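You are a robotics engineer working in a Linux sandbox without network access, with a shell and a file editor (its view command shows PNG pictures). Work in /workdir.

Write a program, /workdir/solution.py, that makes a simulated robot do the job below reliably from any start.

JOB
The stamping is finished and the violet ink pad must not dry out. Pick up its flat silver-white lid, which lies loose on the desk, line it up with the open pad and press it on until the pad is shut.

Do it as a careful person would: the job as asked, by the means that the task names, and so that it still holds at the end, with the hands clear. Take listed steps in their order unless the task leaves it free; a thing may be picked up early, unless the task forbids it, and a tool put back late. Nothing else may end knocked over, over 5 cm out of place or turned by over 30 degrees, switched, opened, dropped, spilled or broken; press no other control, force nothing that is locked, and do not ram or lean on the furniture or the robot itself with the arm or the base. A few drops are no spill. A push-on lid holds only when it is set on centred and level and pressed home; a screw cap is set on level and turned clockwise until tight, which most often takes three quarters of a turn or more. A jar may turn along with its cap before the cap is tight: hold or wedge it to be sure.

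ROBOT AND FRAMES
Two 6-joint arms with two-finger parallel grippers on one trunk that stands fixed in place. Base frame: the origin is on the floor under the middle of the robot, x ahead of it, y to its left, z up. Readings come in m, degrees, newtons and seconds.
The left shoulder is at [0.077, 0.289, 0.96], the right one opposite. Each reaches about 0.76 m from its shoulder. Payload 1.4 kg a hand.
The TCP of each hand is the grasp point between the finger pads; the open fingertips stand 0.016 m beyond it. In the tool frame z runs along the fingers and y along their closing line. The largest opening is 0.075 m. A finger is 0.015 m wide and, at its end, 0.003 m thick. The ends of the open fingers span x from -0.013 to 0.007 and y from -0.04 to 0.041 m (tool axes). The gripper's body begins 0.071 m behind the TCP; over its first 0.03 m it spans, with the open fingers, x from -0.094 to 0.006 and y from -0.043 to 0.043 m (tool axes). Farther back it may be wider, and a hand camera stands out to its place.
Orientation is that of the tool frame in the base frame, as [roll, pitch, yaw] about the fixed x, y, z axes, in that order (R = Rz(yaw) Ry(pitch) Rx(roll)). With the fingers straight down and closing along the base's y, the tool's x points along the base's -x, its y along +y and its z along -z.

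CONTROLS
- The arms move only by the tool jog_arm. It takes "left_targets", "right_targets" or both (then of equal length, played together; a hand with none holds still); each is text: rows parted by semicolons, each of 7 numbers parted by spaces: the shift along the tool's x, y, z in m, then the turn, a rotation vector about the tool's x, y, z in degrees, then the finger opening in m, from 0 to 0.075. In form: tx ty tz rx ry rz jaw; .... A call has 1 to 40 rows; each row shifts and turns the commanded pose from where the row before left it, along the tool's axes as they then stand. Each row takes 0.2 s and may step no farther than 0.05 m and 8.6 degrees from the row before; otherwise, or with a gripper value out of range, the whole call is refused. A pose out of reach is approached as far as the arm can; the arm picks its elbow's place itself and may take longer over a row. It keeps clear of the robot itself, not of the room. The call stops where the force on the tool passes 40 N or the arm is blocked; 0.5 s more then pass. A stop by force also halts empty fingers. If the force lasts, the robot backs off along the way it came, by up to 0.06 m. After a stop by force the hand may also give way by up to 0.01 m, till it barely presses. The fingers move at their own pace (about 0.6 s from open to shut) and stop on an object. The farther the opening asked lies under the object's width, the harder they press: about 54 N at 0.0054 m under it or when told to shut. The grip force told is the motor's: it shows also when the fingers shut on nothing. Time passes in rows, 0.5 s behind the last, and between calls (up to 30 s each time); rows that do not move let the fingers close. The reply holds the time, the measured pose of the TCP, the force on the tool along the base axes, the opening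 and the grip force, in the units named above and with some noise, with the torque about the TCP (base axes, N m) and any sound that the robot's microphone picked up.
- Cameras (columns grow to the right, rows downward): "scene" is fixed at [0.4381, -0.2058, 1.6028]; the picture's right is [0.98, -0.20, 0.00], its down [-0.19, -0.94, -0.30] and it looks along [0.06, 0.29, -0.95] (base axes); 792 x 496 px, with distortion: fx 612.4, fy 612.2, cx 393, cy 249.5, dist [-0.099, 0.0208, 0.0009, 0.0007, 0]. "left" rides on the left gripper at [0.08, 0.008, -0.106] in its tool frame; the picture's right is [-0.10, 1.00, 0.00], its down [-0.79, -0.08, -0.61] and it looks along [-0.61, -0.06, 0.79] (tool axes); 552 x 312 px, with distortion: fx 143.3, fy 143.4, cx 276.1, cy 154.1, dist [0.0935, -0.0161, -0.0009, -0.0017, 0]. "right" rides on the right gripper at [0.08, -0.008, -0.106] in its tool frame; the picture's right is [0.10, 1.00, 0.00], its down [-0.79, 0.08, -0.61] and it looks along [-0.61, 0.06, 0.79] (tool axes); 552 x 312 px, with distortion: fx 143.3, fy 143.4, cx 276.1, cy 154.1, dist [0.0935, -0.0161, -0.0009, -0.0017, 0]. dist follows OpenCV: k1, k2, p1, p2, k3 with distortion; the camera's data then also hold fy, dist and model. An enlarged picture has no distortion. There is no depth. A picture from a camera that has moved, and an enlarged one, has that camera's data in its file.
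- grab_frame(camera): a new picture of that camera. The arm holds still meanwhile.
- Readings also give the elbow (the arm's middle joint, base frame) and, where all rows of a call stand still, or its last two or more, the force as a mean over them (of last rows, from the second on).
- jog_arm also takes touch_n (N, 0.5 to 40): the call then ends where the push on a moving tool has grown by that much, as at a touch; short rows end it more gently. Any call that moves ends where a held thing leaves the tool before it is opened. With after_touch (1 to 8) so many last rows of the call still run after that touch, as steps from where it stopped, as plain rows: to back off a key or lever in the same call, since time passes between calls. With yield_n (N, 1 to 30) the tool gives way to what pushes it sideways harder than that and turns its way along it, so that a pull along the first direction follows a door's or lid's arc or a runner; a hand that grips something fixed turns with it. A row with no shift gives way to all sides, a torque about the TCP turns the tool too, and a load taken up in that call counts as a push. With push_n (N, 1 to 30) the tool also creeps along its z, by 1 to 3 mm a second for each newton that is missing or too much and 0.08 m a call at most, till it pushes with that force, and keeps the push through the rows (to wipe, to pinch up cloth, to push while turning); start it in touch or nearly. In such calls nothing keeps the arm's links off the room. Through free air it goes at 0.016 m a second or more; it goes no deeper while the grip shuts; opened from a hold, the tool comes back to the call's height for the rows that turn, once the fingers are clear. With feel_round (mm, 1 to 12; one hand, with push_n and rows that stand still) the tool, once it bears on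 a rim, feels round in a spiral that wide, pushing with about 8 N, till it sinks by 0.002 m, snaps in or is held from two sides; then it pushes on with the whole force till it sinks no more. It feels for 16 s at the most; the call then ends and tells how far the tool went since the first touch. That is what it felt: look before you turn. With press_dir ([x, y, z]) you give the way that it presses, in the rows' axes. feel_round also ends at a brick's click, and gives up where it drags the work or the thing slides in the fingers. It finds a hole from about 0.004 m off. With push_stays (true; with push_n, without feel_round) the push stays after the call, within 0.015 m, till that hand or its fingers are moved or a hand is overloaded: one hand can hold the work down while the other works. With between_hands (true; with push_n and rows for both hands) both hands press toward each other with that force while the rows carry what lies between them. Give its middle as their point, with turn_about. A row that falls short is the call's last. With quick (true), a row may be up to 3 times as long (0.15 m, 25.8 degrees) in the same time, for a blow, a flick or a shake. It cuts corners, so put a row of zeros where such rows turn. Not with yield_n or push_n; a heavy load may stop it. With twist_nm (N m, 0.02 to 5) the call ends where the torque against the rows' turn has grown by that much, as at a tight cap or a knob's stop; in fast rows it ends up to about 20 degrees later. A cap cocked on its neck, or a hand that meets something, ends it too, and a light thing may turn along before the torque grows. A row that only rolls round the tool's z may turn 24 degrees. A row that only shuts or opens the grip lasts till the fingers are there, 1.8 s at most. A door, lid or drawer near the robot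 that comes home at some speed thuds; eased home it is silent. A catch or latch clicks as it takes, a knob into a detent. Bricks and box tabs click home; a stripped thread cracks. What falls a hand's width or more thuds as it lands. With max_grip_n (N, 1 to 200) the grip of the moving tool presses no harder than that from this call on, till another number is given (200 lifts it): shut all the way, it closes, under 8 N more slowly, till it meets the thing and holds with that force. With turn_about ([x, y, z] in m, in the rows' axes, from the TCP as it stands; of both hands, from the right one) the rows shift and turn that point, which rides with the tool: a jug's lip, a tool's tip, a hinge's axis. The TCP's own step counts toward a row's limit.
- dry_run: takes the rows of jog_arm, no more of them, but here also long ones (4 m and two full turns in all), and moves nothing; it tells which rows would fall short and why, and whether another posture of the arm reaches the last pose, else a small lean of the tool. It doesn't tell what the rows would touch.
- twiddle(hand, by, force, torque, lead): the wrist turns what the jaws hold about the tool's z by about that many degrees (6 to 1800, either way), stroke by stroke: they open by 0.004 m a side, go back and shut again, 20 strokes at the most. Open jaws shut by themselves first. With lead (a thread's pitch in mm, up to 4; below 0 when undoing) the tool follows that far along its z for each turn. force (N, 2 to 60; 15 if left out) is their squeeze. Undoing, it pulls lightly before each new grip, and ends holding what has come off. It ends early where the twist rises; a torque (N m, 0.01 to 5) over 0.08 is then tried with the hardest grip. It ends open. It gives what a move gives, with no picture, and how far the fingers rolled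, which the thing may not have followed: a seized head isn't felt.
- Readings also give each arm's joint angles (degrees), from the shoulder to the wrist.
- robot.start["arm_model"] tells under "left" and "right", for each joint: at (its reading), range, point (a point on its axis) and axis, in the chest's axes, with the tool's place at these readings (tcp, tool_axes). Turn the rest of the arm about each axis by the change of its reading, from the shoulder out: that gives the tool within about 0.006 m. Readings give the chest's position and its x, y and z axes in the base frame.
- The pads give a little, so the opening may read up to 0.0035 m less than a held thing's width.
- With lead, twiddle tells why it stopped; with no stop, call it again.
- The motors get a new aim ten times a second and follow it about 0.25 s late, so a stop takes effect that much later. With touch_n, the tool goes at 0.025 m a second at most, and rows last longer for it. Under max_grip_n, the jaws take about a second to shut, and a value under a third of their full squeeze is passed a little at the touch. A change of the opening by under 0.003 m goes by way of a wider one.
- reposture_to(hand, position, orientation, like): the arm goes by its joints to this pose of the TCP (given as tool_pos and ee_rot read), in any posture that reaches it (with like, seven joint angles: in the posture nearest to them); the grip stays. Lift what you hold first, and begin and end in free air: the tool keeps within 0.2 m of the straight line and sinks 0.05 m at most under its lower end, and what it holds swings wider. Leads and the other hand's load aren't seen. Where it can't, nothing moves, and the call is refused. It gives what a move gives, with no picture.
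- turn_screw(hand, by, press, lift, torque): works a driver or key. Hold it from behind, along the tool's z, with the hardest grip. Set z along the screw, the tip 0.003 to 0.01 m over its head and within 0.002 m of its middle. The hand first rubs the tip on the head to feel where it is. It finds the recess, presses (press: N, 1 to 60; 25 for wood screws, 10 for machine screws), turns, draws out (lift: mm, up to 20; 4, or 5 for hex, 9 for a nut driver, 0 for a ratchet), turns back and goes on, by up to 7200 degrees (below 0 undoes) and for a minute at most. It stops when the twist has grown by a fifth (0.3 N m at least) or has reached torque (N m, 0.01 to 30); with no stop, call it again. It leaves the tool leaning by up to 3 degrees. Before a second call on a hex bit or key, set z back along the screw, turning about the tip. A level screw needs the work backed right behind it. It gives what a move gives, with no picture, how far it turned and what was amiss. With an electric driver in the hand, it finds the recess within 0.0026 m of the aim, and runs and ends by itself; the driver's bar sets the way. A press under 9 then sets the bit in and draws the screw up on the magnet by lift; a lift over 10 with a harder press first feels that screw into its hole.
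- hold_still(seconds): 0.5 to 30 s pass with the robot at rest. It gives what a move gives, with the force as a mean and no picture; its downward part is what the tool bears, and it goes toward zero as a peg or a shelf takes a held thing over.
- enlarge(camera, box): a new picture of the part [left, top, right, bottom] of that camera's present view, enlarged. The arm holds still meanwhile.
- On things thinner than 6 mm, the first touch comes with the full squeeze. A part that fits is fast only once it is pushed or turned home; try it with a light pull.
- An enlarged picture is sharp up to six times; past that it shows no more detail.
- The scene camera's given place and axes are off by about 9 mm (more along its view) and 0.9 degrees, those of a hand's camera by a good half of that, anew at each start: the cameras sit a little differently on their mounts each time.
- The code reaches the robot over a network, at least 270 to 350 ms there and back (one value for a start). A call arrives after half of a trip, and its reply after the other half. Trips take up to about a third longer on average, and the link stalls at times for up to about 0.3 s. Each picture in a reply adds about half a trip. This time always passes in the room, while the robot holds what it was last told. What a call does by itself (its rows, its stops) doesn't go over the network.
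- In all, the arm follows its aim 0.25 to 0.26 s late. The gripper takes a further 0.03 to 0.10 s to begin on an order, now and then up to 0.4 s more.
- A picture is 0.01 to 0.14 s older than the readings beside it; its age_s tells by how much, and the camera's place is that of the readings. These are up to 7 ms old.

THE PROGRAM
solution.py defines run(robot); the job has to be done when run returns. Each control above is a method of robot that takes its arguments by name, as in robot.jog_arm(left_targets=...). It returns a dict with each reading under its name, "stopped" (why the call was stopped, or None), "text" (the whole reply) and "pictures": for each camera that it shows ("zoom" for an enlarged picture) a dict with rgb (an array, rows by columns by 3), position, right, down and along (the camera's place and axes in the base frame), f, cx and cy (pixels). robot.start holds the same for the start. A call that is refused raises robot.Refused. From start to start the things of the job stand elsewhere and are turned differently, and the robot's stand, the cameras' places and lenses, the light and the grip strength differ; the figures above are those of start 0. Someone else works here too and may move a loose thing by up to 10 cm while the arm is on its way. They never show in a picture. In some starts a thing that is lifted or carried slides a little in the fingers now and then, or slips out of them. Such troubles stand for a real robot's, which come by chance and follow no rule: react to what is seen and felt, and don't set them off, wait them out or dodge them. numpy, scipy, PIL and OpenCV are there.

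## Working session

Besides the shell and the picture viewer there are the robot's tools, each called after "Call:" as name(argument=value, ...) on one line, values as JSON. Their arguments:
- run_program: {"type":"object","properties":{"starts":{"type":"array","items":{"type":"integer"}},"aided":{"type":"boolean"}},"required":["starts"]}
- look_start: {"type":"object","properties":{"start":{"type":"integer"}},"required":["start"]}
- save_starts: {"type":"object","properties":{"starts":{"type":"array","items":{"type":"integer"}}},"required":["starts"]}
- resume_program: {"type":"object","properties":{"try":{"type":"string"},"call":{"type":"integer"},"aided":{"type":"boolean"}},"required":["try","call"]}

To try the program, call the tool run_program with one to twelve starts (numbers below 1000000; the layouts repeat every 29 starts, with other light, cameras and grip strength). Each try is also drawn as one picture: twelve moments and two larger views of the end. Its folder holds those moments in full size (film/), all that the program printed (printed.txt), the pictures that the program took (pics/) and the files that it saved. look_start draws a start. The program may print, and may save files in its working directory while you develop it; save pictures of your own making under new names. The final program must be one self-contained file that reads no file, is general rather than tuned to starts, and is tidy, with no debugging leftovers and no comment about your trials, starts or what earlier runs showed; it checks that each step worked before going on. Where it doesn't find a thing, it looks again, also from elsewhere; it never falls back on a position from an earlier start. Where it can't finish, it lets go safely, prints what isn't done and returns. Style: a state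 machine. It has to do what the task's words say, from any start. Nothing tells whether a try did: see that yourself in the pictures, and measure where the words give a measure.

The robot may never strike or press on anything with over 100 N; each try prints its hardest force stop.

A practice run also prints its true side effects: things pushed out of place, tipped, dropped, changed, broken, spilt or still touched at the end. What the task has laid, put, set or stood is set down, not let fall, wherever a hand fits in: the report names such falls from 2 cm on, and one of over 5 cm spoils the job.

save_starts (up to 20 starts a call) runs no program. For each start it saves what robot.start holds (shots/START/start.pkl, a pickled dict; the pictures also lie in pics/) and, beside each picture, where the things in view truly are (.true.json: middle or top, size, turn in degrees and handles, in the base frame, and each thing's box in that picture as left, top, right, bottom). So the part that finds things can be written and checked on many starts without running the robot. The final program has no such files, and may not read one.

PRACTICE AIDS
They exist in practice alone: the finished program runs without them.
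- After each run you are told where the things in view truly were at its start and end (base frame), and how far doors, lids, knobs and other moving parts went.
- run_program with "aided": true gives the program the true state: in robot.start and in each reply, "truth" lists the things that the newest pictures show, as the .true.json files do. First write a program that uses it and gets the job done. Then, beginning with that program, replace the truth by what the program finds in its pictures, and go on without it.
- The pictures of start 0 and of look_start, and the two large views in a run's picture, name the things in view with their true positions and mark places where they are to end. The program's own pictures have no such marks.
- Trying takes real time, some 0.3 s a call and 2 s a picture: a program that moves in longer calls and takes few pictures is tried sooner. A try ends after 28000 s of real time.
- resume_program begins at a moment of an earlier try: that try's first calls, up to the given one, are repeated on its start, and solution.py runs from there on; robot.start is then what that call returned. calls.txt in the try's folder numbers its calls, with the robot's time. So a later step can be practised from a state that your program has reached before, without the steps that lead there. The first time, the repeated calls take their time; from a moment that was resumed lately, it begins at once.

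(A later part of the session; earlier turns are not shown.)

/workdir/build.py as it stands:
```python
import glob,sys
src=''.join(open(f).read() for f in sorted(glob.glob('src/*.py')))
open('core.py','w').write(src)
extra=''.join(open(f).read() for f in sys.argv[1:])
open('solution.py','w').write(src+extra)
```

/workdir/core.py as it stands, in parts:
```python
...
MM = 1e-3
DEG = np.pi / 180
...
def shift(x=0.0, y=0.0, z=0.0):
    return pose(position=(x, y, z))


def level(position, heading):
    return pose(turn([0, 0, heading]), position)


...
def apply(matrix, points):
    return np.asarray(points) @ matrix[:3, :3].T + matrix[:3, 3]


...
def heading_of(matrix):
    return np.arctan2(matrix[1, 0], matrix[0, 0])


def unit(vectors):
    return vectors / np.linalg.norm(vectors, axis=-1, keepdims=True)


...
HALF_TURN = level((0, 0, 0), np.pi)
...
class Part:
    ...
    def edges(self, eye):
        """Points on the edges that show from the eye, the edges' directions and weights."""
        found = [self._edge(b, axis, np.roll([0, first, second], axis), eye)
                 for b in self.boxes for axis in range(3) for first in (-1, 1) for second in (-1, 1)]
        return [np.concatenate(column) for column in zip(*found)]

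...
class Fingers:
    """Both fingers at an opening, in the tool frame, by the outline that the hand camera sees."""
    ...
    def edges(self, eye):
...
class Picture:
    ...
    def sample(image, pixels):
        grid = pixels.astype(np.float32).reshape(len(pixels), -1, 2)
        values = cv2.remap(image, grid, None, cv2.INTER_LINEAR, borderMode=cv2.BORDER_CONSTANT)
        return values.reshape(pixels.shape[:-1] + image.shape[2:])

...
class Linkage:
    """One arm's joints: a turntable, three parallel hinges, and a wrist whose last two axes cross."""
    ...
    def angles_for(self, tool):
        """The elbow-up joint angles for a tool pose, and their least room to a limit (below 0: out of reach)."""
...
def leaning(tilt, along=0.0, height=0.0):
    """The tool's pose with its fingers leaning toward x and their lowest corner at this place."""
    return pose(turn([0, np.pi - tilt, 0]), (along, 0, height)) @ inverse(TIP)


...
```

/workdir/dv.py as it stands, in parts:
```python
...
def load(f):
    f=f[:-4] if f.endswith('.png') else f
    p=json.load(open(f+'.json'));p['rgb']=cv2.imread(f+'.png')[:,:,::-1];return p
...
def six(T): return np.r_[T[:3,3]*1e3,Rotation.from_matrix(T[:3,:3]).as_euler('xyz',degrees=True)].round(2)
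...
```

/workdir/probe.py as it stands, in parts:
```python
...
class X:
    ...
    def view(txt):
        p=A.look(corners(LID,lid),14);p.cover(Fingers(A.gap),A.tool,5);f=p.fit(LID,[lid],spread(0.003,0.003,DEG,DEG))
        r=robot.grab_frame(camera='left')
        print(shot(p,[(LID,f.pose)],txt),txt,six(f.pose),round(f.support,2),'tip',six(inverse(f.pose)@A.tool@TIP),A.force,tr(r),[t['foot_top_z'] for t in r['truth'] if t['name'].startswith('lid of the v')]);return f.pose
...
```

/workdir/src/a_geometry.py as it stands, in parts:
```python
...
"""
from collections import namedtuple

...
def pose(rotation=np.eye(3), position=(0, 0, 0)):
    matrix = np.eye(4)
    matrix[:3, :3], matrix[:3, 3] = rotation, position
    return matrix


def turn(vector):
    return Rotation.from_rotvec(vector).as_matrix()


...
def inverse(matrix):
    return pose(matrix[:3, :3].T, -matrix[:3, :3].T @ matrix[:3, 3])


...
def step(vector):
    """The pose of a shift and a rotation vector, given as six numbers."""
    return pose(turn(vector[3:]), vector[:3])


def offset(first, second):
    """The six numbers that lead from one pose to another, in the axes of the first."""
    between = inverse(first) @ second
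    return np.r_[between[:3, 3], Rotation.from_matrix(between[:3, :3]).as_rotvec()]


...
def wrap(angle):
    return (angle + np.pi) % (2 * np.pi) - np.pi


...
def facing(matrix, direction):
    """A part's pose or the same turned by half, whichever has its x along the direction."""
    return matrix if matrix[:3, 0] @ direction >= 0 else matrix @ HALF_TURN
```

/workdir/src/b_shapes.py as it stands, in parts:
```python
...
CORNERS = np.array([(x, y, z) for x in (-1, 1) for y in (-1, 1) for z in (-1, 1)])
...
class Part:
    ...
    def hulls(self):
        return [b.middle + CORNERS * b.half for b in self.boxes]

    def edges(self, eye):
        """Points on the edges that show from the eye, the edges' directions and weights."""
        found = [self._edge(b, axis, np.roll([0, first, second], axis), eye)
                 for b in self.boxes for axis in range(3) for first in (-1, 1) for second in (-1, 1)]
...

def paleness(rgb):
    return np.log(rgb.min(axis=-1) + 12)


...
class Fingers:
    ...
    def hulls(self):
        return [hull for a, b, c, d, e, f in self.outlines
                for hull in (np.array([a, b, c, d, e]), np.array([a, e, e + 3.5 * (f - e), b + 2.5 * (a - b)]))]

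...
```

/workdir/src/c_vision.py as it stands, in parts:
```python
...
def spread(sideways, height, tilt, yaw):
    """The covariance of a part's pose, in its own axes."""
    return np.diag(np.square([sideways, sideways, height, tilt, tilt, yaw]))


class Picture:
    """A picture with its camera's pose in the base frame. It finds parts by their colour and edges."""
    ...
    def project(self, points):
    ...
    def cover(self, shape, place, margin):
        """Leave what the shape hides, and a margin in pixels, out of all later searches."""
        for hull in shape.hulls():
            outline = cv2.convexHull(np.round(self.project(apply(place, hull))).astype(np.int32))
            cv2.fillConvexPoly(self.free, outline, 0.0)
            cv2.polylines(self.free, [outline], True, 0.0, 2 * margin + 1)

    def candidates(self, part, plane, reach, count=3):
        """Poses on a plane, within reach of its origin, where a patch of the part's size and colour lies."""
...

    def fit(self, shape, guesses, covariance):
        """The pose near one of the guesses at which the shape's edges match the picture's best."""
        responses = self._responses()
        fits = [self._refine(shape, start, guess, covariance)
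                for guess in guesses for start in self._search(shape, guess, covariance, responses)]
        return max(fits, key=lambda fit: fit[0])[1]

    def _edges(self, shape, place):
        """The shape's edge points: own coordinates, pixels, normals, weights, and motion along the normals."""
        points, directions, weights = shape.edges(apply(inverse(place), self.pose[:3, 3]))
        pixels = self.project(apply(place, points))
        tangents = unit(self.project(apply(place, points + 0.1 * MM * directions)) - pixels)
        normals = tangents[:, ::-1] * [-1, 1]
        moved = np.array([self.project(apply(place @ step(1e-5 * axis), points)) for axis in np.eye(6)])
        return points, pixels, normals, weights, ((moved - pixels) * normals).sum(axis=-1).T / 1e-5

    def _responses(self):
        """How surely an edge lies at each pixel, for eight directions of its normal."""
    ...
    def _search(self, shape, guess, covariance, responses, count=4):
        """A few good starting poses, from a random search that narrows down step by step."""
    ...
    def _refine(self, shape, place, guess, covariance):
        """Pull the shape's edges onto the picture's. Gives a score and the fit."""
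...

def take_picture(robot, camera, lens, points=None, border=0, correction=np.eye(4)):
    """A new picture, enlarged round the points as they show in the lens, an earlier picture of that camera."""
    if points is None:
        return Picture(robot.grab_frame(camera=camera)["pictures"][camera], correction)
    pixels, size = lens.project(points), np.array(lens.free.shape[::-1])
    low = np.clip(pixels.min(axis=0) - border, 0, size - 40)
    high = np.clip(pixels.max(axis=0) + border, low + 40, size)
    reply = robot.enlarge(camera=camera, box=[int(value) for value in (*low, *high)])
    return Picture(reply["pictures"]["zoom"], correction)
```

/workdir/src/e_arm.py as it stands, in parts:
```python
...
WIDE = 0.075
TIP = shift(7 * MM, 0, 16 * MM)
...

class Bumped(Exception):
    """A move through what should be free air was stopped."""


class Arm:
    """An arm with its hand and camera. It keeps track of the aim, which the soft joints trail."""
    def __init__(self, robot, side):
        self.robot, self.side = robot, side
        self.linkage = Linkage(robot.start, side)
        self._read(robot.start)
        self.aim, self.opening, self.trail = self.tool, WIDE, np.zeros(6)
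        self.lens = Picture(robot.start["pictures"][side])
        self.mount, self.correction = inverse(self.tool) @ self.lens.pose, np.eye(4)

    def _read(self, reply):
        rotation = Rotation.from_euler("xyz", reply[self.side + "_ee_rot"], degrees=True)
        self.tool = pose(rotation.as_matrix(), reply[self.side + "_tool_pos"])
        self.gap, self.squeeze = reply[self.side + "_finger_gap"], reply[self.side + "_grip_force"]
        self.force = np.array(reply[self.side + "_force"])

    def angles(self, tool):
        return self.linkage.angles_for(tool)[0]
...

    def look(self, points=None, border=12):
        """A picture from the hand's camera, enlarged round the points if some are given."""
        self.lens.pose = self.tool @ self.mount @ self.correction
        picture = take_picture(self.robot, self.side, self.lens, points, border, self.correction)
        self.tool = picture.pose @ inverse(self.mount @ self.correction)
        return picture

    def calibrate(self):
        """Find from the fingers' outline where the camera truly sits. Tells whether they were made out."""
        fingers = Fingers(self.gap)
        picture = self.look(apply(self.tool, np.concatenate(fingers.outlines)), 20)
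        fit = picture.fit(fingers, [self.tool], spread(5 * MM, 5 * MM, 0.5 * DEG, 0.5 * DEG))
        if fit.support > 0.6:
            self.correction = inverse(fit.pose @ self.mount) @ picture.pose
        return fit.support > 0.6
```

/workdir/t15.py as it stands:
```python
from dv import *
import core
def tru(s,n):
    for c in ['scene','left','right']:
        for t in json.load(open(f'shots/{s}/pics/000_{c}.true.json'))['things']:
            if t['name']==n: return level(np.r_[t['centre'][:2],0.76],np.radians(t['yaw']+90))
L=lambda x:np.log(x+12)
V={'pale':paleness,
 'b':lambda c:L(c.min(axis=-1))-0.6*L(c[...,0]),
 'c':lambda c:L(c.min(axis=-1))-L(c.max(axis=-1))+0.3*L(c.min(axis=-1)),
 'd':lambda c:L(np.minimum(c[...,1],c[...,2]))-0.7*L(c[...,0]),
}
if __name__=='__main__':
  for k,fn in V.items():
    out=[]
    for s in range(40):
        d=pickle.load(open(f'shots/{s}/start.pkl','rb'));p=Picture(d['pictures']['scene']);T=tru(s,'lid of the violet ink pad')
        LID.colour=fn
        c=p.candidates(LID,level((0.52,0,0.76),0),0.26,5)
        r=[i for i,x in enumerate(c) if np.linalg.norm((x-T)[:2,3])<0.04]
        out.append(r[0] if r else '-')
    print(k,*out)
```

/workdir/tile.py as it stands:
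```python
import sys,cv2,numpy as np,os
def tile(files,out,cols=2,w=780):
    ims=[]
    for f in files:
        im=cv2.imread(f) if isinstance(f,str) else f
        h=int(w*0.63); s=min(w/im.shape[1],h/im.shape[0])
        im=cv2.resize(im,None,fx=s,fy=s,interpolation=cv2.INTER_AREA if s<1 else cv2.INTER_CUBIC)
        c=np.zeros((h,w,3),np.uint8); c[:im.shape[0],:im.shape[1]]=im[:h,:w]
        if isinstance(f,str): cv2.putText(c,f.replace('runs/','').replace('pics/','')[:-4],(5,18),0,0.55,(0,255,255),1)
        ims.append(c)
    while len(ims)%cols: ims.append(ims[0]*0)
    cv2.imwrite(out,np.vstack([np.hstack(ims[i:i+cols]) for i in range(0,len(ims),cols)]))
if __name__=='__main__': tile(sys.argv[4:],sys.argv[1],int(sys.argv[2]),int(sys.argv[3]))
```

View /workdir/mine/a.png

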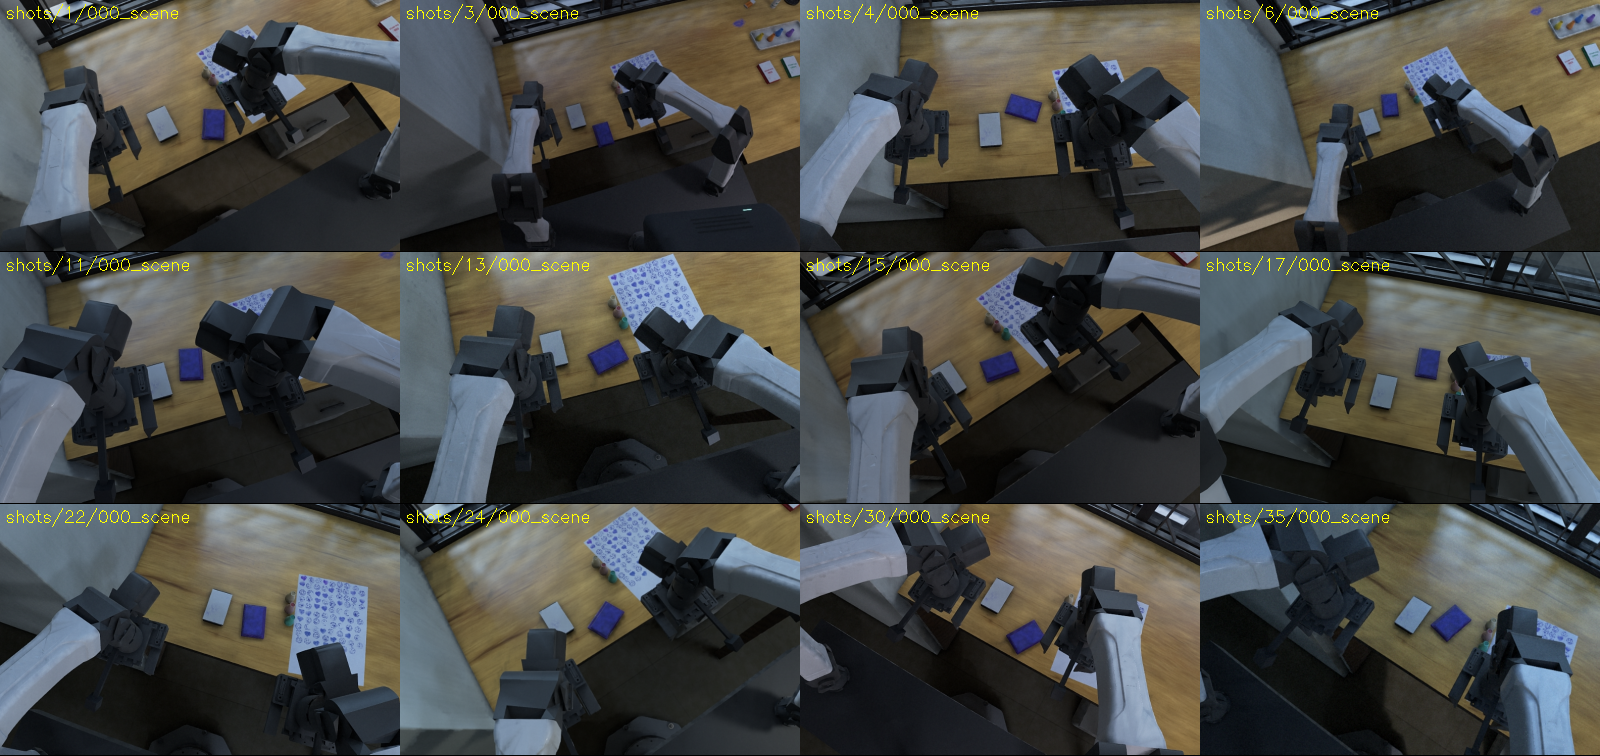

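```bash
cd /workdir && python3 - <<'E'
import re
s=open('src/b_shapes.py').read()
s=s.replace('''def paleness(rgb):
    return np.log(rgb.min(axis=-1) + 12)
''','''def paleness(rgb):
    return np.log(rgb[..., 1:].min(axis=-1) + 12) - 0.7 * np.log(rgb[..., 0] + 12)
''')
s=s.replace('''        return [b.middle + CORNERS * b.half for b in self.boxes]
''','''        return [b.middle + CORNERS * b.half for b in self.boxes]

    def corners(self, place):
        return apply(place, np.concatenate(self.hulls()))
''')
open('src/b_shapes.py','w').write(s)
E
python3 build.py && cat > t16.py <<'E'
from dv import *
from t15 import tru
d=pickle.load(open('shots/0/start.pkl','rb'))
K={s:Linkage(d,s) for s in ('left','right')}
print(np.degrees(K['left'].limits).round().tolist())
def best(lid,pad,need_lid=True):
    out=[]
    for side,k in K.items():
        room=lambda T:k.angles_for(T)[1]/DEG
        for tilt in (10,15,20,25,30,35,40,45):
            for along in (-5,-20,-32):
                g=leaning(tilt*DEG,along*MM,7*MM)
                a=max((min(room(l@g),room(shift(z=0.06)@l@g)),heading_of(l)/DEG) for l in (lid,lid@HALF_TURN)) if need_lid else (99,0)
                b=max((min(room(p@g),room(shift(z=0.04)@p@g)),heading_of(p)/DEG) for p in (pad,pad@HALF_TURN))
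                r=min(a[0],b[0])
                out.append((min(r,20)-0.4*abs(tilt-30)-0.25*abs(along+5)-(r<5)*50,side,tilt,along,round(a[0]),round(b[0]),round(a[1]),round(b[1])))
    return max(out)
if __name__=='__main__':
    rng=np.random.default_rng(0);n=bad=rel=0
    for s in range(29):
        lid=tru(s,'lid of the violet ink pad');pad=tru(s,'violet ink pad')
        b=best(lid,pad);o=''
        for i in range(8):
            a=rng.uniform(0,6.28);r=rng.uniform(.05,.1);p=shift(r*np.cos(a),r*np.sin(a))@pad
            if p[0,3]<0.38 or p[1,3]<-0.1: continue
            n+=1
            if best(lid,p)[0]<-30:
                if best(lid,p,False)[0]>-30: rel+=1;o+=' R'
                else: bad+=1;o+=' X%.2f'%p[0,3]
        print(s,six(pad)[[0,1,5]],round(b[0]),b[1:],o)
    print(n,bad,rel)
E
time python3 t16.py
```

```text
[[-148.0, 173.0], [-88.0, 118.0], [2.0, 175.0], [-88.0, 88.0], [2.0, 178.0], [-118.0, 118.0]]
0 [657. -58. 123.] -78 ('left', 45, -32, 62, -15, 0, -57)  X0.71 X0.69
1 [412. -52. -30.] 20 ('right', 30, -5, 20, 48, 0, -30) 
2 [493. -14. 177.] 20 ('right', 30, -5, 20, 51, 0, -3) 
3 [377.  -3.   0.] 20 ('right', 30, -5, 20, 63, 0, 0) 
4 [ 540.  -70. -112.] 20 ('right', 30, -5, 42, 43, 0, 68) 
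5 [ 607.  -78. -176.] 20 ('right', 30, -5, 20, 21, 0, 4) 
6 [570. -17. -15.] 18 ('left', 35, -5, 61, 29, 0, -15) 
7 [418. -48. 118.] 20 ('right', 30, -5, 20, 28, 0, 118) 
8 [413. -49. 150.] 20 ('right', 30, -5, 20, 48, 0, -30) 
9 [491.   8. 139.] 20 ('left', 30, -5, 62, 58, 0, -41) 
10 [535. -32.   5.] 20 ('right', 30, -5, 20, 44, 0, 5) 
11 [504. -20. 167.] 20 ('right', 30, -5, 20, 44, 0, -13) 
12 [541. -10. -17.] 20 ('right', 30, -5, 20, 22, 0, -17) 
13 [473.  -7. -77.] 20 ('left', 30, -5, 62, 52, 0, -77) 
14 [539. -27.  40.] 20 ('right', 30, -5, 20, 45, 0, 40) 
15 [436. -56.  77.] 20 ('right', 30, -5, 20, 61, 0, 77) 
16 [493.   0. 169.] 20 ('left', 30, -5, 62, 53, 0, -11) 
17 [595. -26.   2.] 18 ('right', 35, -5, 31, 25, 0, 2) 
18 [437. -53. 158.] 20 ('left', 30, -5, 53, 57, 0, -22) 
19 [442. -58. -37.] 20 ('left', 30, -5, 53, 57, 0, -37) 
20 [488. -58. 173.] 20 ('left', 30, -5, 53, 35, 0, -7) 
21 [554. -16.  14.] 16 ('right', 40, -5, 21, 55, 0, 14) 
22 [ 572.  -29. -170.] 14 ('left', 45, -5, 61, 27, 0, 10) 
23 [431. -70. -83.] 20 ('left', 30, -5, 42, 49, 0, -83) 
24 [506. -87. -66.] 18 ('left', 35, -5, 31, 32, 0, -66) 
25 [539. -27. -27.] 20 ('left', 30, -5, 53, 31, 0, -27) 
26 [ 451.   22. -171.] 20 ('left', 30, -5, 62, 57, 0, 9) 
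27 [ 428.  -42. -177.] 20 ('left', 30, -5, 53, 52, 0, 3) 
28 [520. -22. 174.] 20 ('right', 30, -5, 20, 43, 0, -6) 
175 2 0
real	0m10.867s
user	0m10.505s
sys	0m0.072s
```

```bash
cd /workdir && cat > t17.py <<'E'
from t16 import *
pad=tru(0,'violet ink pad')@HALF_TURN;k=K['left']
room=lambda T:round(k.angles_for(T)[1]/DEG)
u=unit(np.r_[0.077-pad[0,3],0.289-pad[1,3],0])
for pull,rot in ((0,0),(0,15),(15,0),(25,0),(35,0),(35,15),(42,20)):
    p=shift(*u*pull*MM)@pad@level((0,0,0),rot*DEG)
    print('pull',pull,'rot',rot)
    for along in (0,-20,-32,-42):
        print('   along',along,[(t,room(p@leaning(t*DEG,along*MM,(3 if along==-42 else 12)*MM))) for t in (35,40,44,48,52,56)])
p=tru(0,'violet ink pad');kr=K['right']
print([(t,round(kr.angles_for(level(p[:3,3],22*DEG)@leaning(t*DEG,0,0.017))[1]/DEG)) for t in (30,35,40,45)])
cam=np.array([0.08,0.008,-0.106])
print([(t,(apply(leaning(t*DEG,0,0.003),cam)*1e3).round().tolist()) for t in (30,35,40,44,48,52,56)])
E
python3 t17.py; python3 tile.py mine/a.png 2 780 shots/15/pics/000_scene.png shots/11/pics/000_scene.png shots/0/pics/000_left.png shots/13/pics/000_right.png
```

```text
[[-148.0, 173.0], [-88.0, 118.0], [2.0, 175.0], [-88.0, 88.0], [2.0, 178.0], [-118.0, 118.0]]
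pull 0 rot 0
   along 0 [(35, -44), (40, -35), (44, -27), (48, -21), (52, -15), (56, 6)]
   along -20 [(35, -35), (40, -26), (44, -20), (48, -13), (52, 11), (56, 22)]
   along -32 [(35, -31), (40, -22), (44, -15), (48, 7), (52, 20), (56, 29)]
   along -42 [(35, -26), (40, -17), (44, -1), (48, 17), (52, 27), (56, 34)]
pull 0 rot 15
   along 0 [(35, -40), (40, -29), (44, -22), (48, -15), (52, 8), (56, 21)]
   along -20 [(35, -30), (40, -20), (44, -13), (48, 14), (52, 25), (56, 34)]
   along -32 [(35, -25), (40, -15), (44, 10), (48, 23), (52, 33), (56, 40)]
   along -42 [(35, -20), (40, 1), (44, 19), (48, 30), (52, 38), (56, 45)]
pull 15 rot 0
   along 0 [(35, -37), (40, -27), (44, -21), (48, -14), (52, 9), (56, 21)]
   along -20 [(35, -28), (40, -19), (44, -13), (48, 13), (52, 24), (56, 32)]
   along -32 [(35, -24), (40, -15), (44, 8), (48, 22), (52, 31), (56, 38)]
   along -42 [(35, -19), (40, 0), (44, 18), (48, 28), (52, 36), (56, 42)]
pull 25 rot 0
   along 0 [(35, -32), (40, -23), (44, -16), (48, 4), (52, 19), (56, 28)]
   along -20 [(35, -24), (40, -15), (44, 8), (48, 22), (52, 31), (56, 38)]
   along -32 [(35, -19), (40, 1), (44, 18), (48, 29), (52, 36), (56, 43)]
   along -42 [(35, -15), (40, 13), (44, 25), (48, 34), (52, 41), (56, 46)]
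pull 35 rot 0
   along 0 [(35, -27), (40, -18), (44, -5), (48, 16), (52, 26), (56, 34)]
   along -20 [(35, -19), (40, 1), (44, 18), (48, 29), (52, 36), (56, 43)]
   along -32 [(35, -14), (40, 14), (44, 26), (48, 35), (52, 41), (56, 47)]
   along -42 [(35, 2), (40, 22), (44, 32), (48, 39), (52, 45), (56, 51)]
pull 35 rot 15
   along 0 [(35, -23), (40, -13), (44, 14), (48, 26), (52, 35), (56, 42)]
   along -20 [(35, -14), (40, 17), (44, 29), (48, 38), (52, 45), (56, 51)]
   along -32 [(35, 7), (40, 26), (44, 36), (48, 43), (52, 50), (56, 55)]
   along -42 [(35, 18), (40, 32), (44, 41), (48, 48), (52, 54), (56, 59)]
pull 42 rot 20
   along 0 [(35, -19), (40, 5), (44, 21), (48, 32), (52, 40), (56, 46)]
   along -20 [(35, 3), (40, 24), (44, 34), (48, 42), (52, 49), (56, 55)]
   along -32 [(35, 17), (40, 32), (44, 41), (48, 48), (52, 54), (56, 59)]
   along -42 [(35, 25), (40, 38), (44, 46), (48, 52), (52, 58), (56, 63)]
[(30, -25), (35, -15), (40, 16), (45, 31)]
[(30, [-124.0, 8.0, 72.0]), (35, [-130.0, 8.0, 61.0]), (40, [-134.0, 8.0, 50.0]), (44, [-137.0, 8.0, 40.0]), (48, [-140.0, 8.0, 30.0]), (52, [-141.0, 8.0, 21.0]), (56, [-142.0, 8.0, 11.0])]
```

View /workdir/mine/a.png

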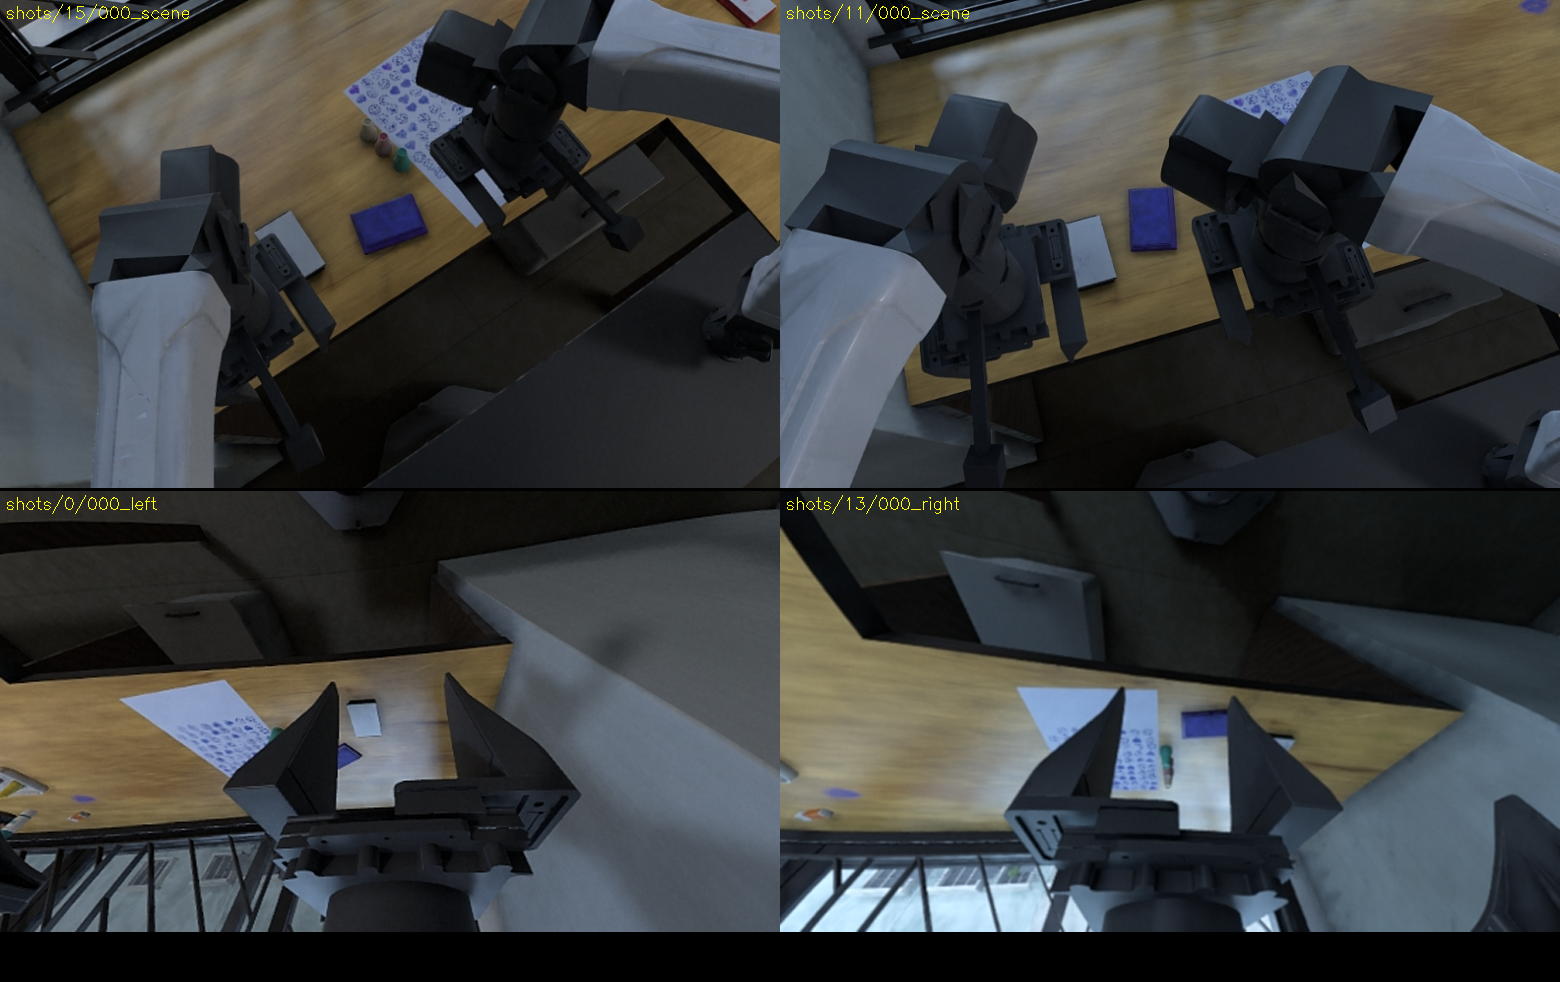

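```bash
cd /workdir && python3 - <<'E'
s=open('src/c_vision.py').read()
s=s.replace('''    def _edges(self, shape, place):''','''    def locate(self, part, guess, covariance, depth=0.0):
        """Fit a part either way round, from a guess that may also be off by depth along the line of sight."""
        sight = np.r_[unit(apply(inverse(guess), self.pose[:3, 3])) * depth, 0, 0, 0]
        fit = self.fit(part, guess, covariance + np.outer(sight, sight), [np.eye(4), HALF_TURN])
        return fit._replace(pose=facing(fit.pose, guess[:3, 0]))

    def _edges(self, shape, place):''')
s=s.replace('''    def fit(self, shape, guesses, covariance):
        """The pose near one of the guesses at which the shape's edges match the picture's best."""
        responses = self._responses()
        fits = [self._refine(shape, start, guess, covariance)
                for guess in guesses for start in self._search(shape, guess, covariance, responses)]
        return max(fits, key=lambda fit: fit[0])[1]
''','''    def fit(self, shape, guess, covariance, turns=(np.eye(4),)):
        """The pose near the guess, in one of its turns, at which the shape's edges match the picture's best."""
        responses, fits = self._responses(), []
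        for turned in turns:
            axes = np.kron(np.eye(2), turned[:3, :3])
            near = guess @ turned, axes.T @ covariance @ axes
            fits += [self._refine(shape, start, *near) for start in self._search(shape, *near, responses)]
        return max(fits, key=lambda fit: fit[0])[1]
''')
i=s.index('def take_picture')
s=s[:i]+'''class Camera:
    """One of the robot's cameras. Its lens is an earlier picture, which tells where things will show."""

    def __init__(self, robot, name):
        self.robot, self.name = robot, name
        self.lens, self.correction = Picture(robot.start["pictures"][name]), np.eye(4)

    def look(self, points=None, border=12):
        """A new picture, enlarged round the points if some are given."""
        if points is None:
            return Picture(self.robot.grab_frame(camera=self.name)["pictures"][self.name], self.correction)
        pixels, size = self.lens.project(points), np.array(self.lens.free.shape[::-1])
        low = np.clip(pixels.min(axis=0) - border, 0, size - 40)
        high = np.clip(pixels.max(axis=0) + border, low + 40, size)
        reply = self.robot.enlarge(camera=self.name, box=[int(value) for value in (*low, *high)])
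        return Picture(reply["pictures"]["zoom"], self.correction)


def search(look, part, plane, reach):
    """The pose of a part that lies near the plane, within reach of its origin, or None. look takes the pictures."""
    for guess in look().candidates(part, plane, reach):
        fit = look(part.corners(guess)).locate(part, guess, spread(4 * MM, 2 * MM, 3 * DEG, 4 * DEG), 15 * MM)
        if fit.support > 0.55 and fit.count > 50:
            return fit.pose
    return None
'''
open('src/c_vision.py','w').write(s)

s=open('src/e_arm.py').read()
s=s.replace('''class Bumped(Exception):
    """A move through what should be free air was stopped."""
''','''class Upset(Exception):
    """A move was stopped, or the lid is no longer where the hand had it."""
''').replace('Bumped','Upset')
s=s.replace('''        self.linkage = Linkage(robot.start, side)
        self._read(robot.start)
        self.aim, self.opening, self.trail = self.tool, WIDE, np.zeros(6)
        self.lens = Picture(robot.start["pictures"][side])
        self.mount, self.correction = inverse(self.tool) @ self.lens.pose, np.eye(4)
''','''        self.linkage, self.camera = Linkage(robot.start, side), Camera(robot, side)
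        self.snapped = self.calibrated = False
        self._read(robot.start)
        self.aim, self.opening, self.trail = self.tool, WIDE, np.zeros(6)
        self.mount = inverse(self.tool) @ self.camera.lens.pose
''')
s=s.replace('''        self.force = np.array(reply[self.side + "_force"])
''','''        self.force = np.array(reply[self.side + "_force"])
        self.snapped |= "snap" in str(reply.get("heard"))
''')
i=s.index('    def look(')
s=s[:i]+'''    def look(self, points=None, border=12):
        """A picture from the hand's camera, without the fingers, enlarged round the points if some are given."""
        picture = self._picture(points, border)
        picture.cover(Fingers(self.gap), self.tool, 5)
        return picture

    def _picture(self, points, border):
        mount = self.mount @ self.camera.correction
        self.camera.lens.pose = self.tool @ mount
        picture = self.camera.look(points, border)
        self.tool = picture.pose @ inverse(mount)
        return picture

    def calibrate(self):
        """Find from the open fingers' outline where the camera truly sits."""
        fingers = Fingers(self.gap)
        picture = self._picture(apply(self.tool, np.concatenate(fingers.outlines)), 20)
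        fit = picture.fit(fingers, self.tool, spread(5 * MM, 5 * MM, 0.5 * DEG, 0.5 * DEG))
        if fit.support > 0.6:
            self.camera.correction, self.calibrated = inverse(fit.pose @ self.mount) @ picture.pose, True
'''
open('src/e_arm.py','w').write(s)
E
cat > src/f_plan.py <<'E'


# ---------------------------------------------------------------- planning

Plan = namedtuple("Plan", "arm grip lid pad")
GRIP_HEIGHT = 7 * MM
END = 47.5 * MM     # from the middle of the lid to the inside of its end walls
SHUT = 4.5 * MM     # how far the shut lid's frame lies above the pad's


def inclined(x, y, z, pitch=0.0):
    """The lid's pose in the pad's frame, shifted by this much at its near wall and with its far end raised."""
    return shift(x - END, y, z) @ pose(turn([0, -pitch, 0])) @ shift(END)


def room_over(arm, place, grip):
    """The least room that the arm's joints have in working on a part with this grip."""
    return min(arm.room(place @ grip), arm.room(shift(z=0.05) @ place @ grip))


def choose_plan(arms, lid, pad, open_side):
    """The best arm and grip, and the lid's and the pad's pose as that hand faces them; None if out of reach.

    Leaning fingers reach farther and give the camera a good view under the lid, but they bring
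    the camera down. So they lean less where it is not over the open side of the desk.
    """
    best, best_score = None, -np.inf
    for arm, tilt, along in product(arms, np.arange(15, 45, 3) * DEG, (-5 * MM, -18 * MM, -30 * MM)):
        grip = leaning(tilt, along, GRIP_HEIGHT)
        for start, end in product((lid, lid @ HALF_TURN), (pad, pad @ HALF_TURN)):
            room = min(room_over(arm, start, grip), room_over(arm, end, grip))
            exposure = np.clip(2 * end[:3, 0] @ open_side + 0.5, 0, 1)
            score = (min(room, 25 * DEG) - 0.3 * abs(tilt - 30 * DEG) - 1.5 * exposure * max(tilt - 21 * DEG, 0)
                     + 4 * along - 0.02 * abs(wrap(heading_of(end) - heading_of(start))))
            if room > 8 * DEG and score > best_score:
                best, best_score = Plan(arm, grip, start, end), score
    return best
E
sed -i 's/^from collections import namedtuple/from collections import Counter, namedtuple\nfrom itertools import product/' src/a_geometry.py
python3 build.py && cat > t18.py <<'E'
from dv import *
from t15 import tru
class R: pass
r=R();r.start=pickle.load(open('shots/0/start.pkl','rb'))
arms=[Arm(r,s) for s in ('left','right')]
def stamps(s):
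    th={}
    for c in ['left','right','scene']:
        for t in json.load(open(f'shots/{s}/pics/000_{c}.true.json'))['things']: th[t['name']]=t
    return np.array([t['centre'] for n,t in th.items() if n.endswith('stamp') and 'cover' not in n])
def dist(T,st):
    l=abs(apply(inverse(T),st)[:,:2])-[0.0495,0.04]
    return np.linalg.norm(np.maximum(l,0),axis=1).min()-0.018
if __name__=='__main__':
  for s in range(29):
    lid=tru(s,'lid of the violet ink pad');pad=tru(s,'violet ink pad');st=stamps(s)
    op=unit((lid-pad)[:3,3]);p=choose_plan(arms,lid,pad,op)
    if p is None: print(s,None);continue
    side=np.sign(p.pad[:3,1]@op);view=p.pad@shift(0,side*0.06,0)
    w=offset(p.lid@p.grip,view@p.grip);path=[p.lid@p.grip@step(w*f)@inverse(p.grip) for f in np.linspace(0,1,20)]+[p.pad]
    cam=np.array([apply(T@p.grip,[0.085,0,-0.115]) for T in path])
    print(s,p.arm.side,six(p.grip@TIP)[[0,4]],'head',round(heading_of(p.pad)/DEG),'room',[round(room_over(p.arm,T,p.grip)/DEG) for T in (p.lid,view,p.pad)],round(min(p.arm.room(shift(z=.03)@T@p.grip) for T in path)/DEG),
      'lid clear',round(1e3*min(dist(T,st) for T in path[:-1])),round(1e3*dist(p.pad,st)),'cam clear',round(1e3*(np.linalg.norm(cam[:,None,:2]-st[:,:2],axis=2).min()-0.04)),'camz',round(cam[-1,2]*1e3-760),'cam y',round(cam[:,1].max(),2))
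E
time python3 t18.py
```

```text
0 None
1 left [-5. 21.] head -30 room [50, 51, 48] 51 lid clear 56 47 cam clear 200 camz 101 cam y 0.08
2 left [-5. 30.] head -3 room [64, 59, 45] 47 lid clear 98 41 cam clear 148 camz 81 cam y 0.08
3 left [-5. 21.] head 0 room [50, 57, 50] 53 lid clear 135 93 cam clear 211 camz 101 cam y 0.08
4 right [-5. 21.] head 68 room [25, 43, 25] 28 lid clear 47 13 cam clear -24 camz 101 cam y 0.03
5 right [-5. 33.] head 4 room [29, 7, 28] 12 lid clear 84 24 cam clear 82 camz 74 cam y 0.03
6 left [-5. 36.] head -15 room [64, 40, 31] 33 lid clear 81 25 cam clear 149 camz 67 cam y 0.08
7 left [-5. 30.] head -62 room [64, 54, 63] 56 lid clear 39 39 cam clear 205 camz 81 cam y 0.1
8 left [-5. 21.] head -30 room [50, 51, 49] 52 lid clear 58 47 cam clear 200 camz 101 cam y 0.08
9 left [-5. 30.] head -41 room [63, 52, 57] 54 lid clear 47 32 cam clear 199 camz 81 cam y 0.14
10 right [-5. 33.] head 5 room [29, 33, 49] 31 lid clear 82 22 cam clear 95 camz 74 cam y 0.08
11 left [-5. 30.] head -13 room [64, 53, 43] 45 lid clear 80 27 cam clear 149 camz 81 cam y 0.08
12 left [-5. 30.] head -17 room [64, 41, 32] 35 lid clear 88 29 cam clear 140 camz 81 cam y 0.09
13 left [-5. 30.] head -77 room [63, 27, 51] 30 lid clear 15 22 cam clear 180 camz 81 cam y 0.15
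14 right [-30.  27.] head 40 room [26, 52, 49] 29 lid clear 63 10 cam clear 46 camz 88 cam y 0.08
15 left [-5. 30.] head -103 room [64, -16, 37] -14 lid clear -17 22 cam clear 140 camz 81 cam y 0.11
16 left [-5. 21.] head -11 room [47, 45, 34] 36 lid clear 66 13 cam clear 167 camz 101 cam y 0.13
17 right [-5. 36.] head 2 room [34, -14, 26] -12 lid clear 84 24 cam clear 66 camz 67 cam y 0.08
18 left [-5. 21.] head -22 room [38, 48, 40] 40 lid clear 76 66 cam clear 211 camz 101 cam y 0.08
19 left [-5. 21.] head -37 room [38, 39, 38] 40 lid clear 60 60 cam clear 211 camz 101 cam y 0.08
20 left [-5. 27.] head -7 room [49, 45, 27] 29 lid clear 62 10 cam clear 174 camz 88 cam y 0.08
21 left [-5. 39.] head 14 room [68, 50, 24] 26 lid clear 106 46 cam clear 119 camz 60 cam y 0.08
22 left [-30.  39.] head 10 room [60, 49, 24] 26 lid clear 98 38 cam clear 171 camz 60 cam y 0.08
23 left [-5. 30.] head -83 room [43, 24, 48] 27 lid clear 50 78 cam clear 219 camz 81 cam y 0.08
24 left [-5. 33.] head -66 room [27, -14, 25] -12 lid clear 51 52 cam clear 220 camz 74 cam y 0.07
25 left [-5. 30.] head -27 room [55, 33, 29] 32 lid clear 65 20 cam clear 170 camz 81 cam y 0.09
26 left [-5. 21.] head 9 room [47, 51, 43] 47 lid clear 117 61 cam clear 198 camz 101 cam y 0.13
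27 left [-5. 21.] head 3 room [38, 48, 38] 40 lid clear 110 67 cam clear 211 camz 101 cam y 0.08
28 left [-5. 30.] head -6 room [64, 48, 34] 36 lid clear 84 24 cam clear 127 camz 81 cam y 0.08
real	0m3.218s
user	0m3.245s
sys	0m0.071s
```

```bash
cd /workdir && cat > t19.py <<'E'
from t18 import *
ims=[]
for s in (0,2,5,13,15,22,24,30,33,35,37,38):
    d=pickle.load(open(f'shots/{s}/start.pkl','rb'));p=Picture(d['pictures']['scene'])
    ticks=np.arange(-0.22,0.22,2*MM)
    G=np.stack(np.meshgrid(0.54-ticks,-0.02-ticks,[0.78],indexing='ij'),-1)[:,:,0]
    rgb=p.sample(p.rgb,p.project(G));l=np.log(rgb+12);c=np.diff(l,axis=-1)
    wood=np.median(c[c.sum(-1)<np.percentile(c.sum(-1),40)],axis=0);br=np.median(rgb.max(-1)[c.sum(-1)<np.percentile(c.sum(-1),40)])
    e=c-wood
    m=(np.hypot(e[...,1],1.5*e[...,0])>0.27)&(rgb.max(-1)>0.3*br)
    m=cv2.morphologyEx(m.astype('u1'),cv2.MORPH_OPEN,np.ones((3,3)))
    im=np.clip(rgb[...,::-1]*170/br,0,255).astype('u1');o=im.copy();o[m>0]=(0,0,255)
    for q in stamps(s): cv2.circle(o,(int((-0.02-q[1]+0.22)/2e-3),int((0.54-q[0]+0.22)/2e-3)),8,(0,255,0),1)
    ims.append(np.hstack([im,o]))
cv2.imwrite('mine/a.png',np.vstack([np.hstack(ims[i:i+3]) for i in range(0,12,3)]))
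E
python3 t19.py; grep -h -A3 -i "moved\|someone" runs/00[4-7]*/printed.txt | head
```

```text
(no output)
```

View /workdir/mine/a.png

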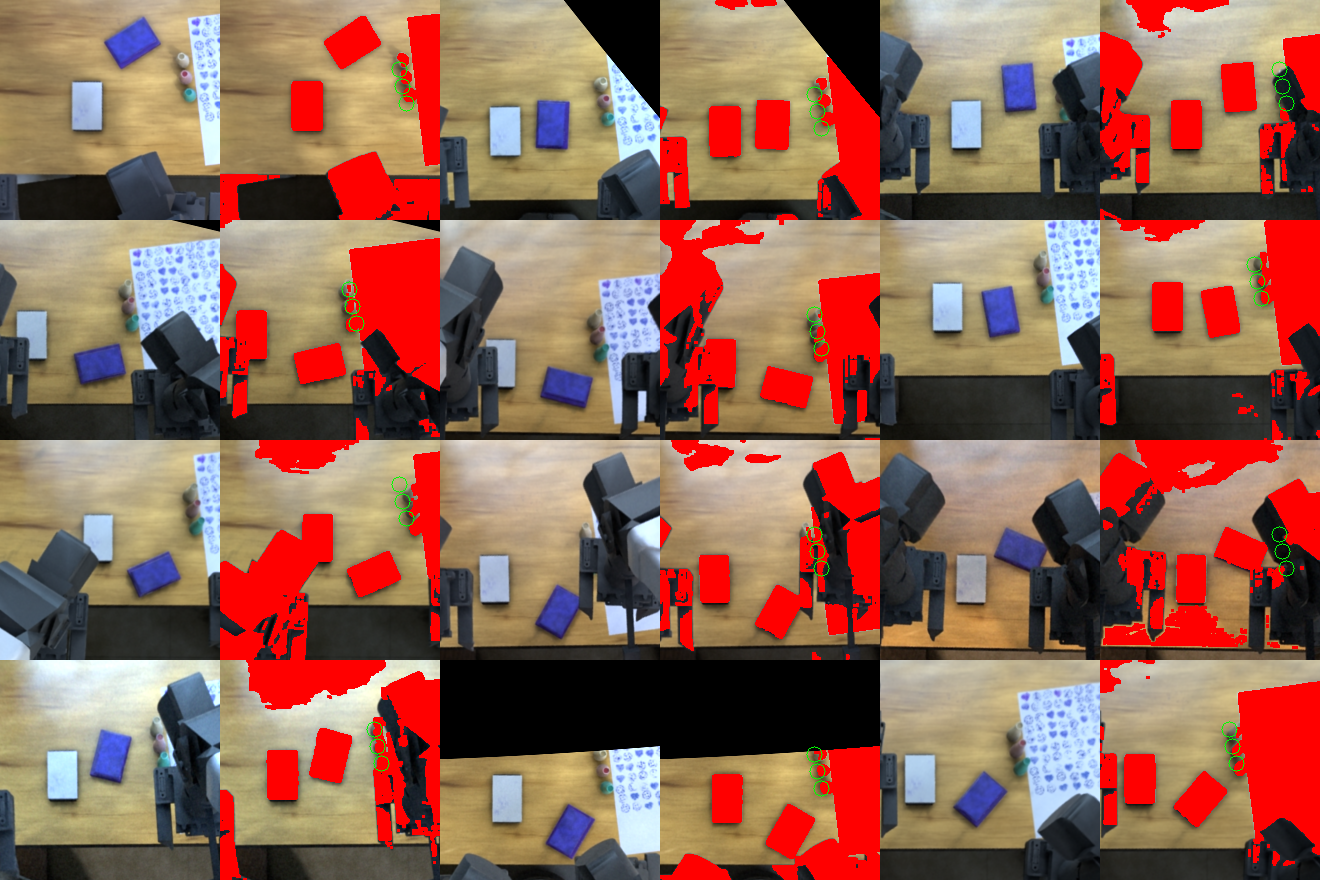

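```bash
cd /workdir && python3 - <<'E'
s=open('src/c_vision.py').read()
s=s.replace('''    def fit(self, shape''','''    def clutter(self, plane, reach):
        """Places on the desk where something else than bare wood shows, by its sharp edges."""
        ticks = np.arange(-reach, reach, 2 * MM)
        places = apply(plane, np.stack(np.meshgrid(ticks, ticks, [0.02], indexing="ij"), -1)[:, :, 0])
        pixels = self.project(places)
        shade = np.log(self.sample(self.rgb, pixels) + 12)
        sharp = cv2.morphologyEx(shade, cv2.MORPH_GRADIENT, np.ones((3, 3))).max(axis=2) > 0.3
        dark = np.uint8(shade[..., 0] < np.percentile(shade[..., 0], 70) - 0.9)
        off_desk = cv2.dilate(cv2.erode(dark, np.ones((9, 9))), np.ones((19, 19))) > 0
        return places[sharp & ~off_desk & (self.sample(self.free, pixels) > 0.99)][::4]

    def fit(self, shape''',1)
open('src/c_vision.py','w').write(s)
E
python3 build.py; cat > t19.py <<'E'
from t18 import *
ims=[]
for s in (0,2,5,13,15,22,24,30,33,35,37,38,1,3,6):
    d=pickle.load(open(f'shots/{s}/start.pkl','rb'));p=Picture(d['pictures']['scene'])
    ticks=np.arange(-0.22,0.22,1*MM)
    G=np.stack(np.meshgrid(0.54-ticks,-0.02-ticks,[0.78],indexing='ij'),-1)[:,:,0]
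    rgb=p.sample(p.rgb,p.project(G));o=np.clip(rgb[...,::-1]*200/np.percentile(rgb,95),0,255).astype('u1')
    for q in p.clutter(level((0.52,0,0.76),0),0.26): cv2.circle(o,(int((-0.02-q[1]+0.22)/1e-3),int((0.54-q[0]+0.22)/1e-3)),1,(0,0,255),-1)
    ims.append(cv2.resize(o,(300,300),interpolation=cv2.INTER_AREA))
cv2.imwrite('mine/a.png',np.vstack([np.hstack(ims[i:i+5]) for i in range(0,15,5)]))
E
python3 t19.py
```

```text
(no output)
```

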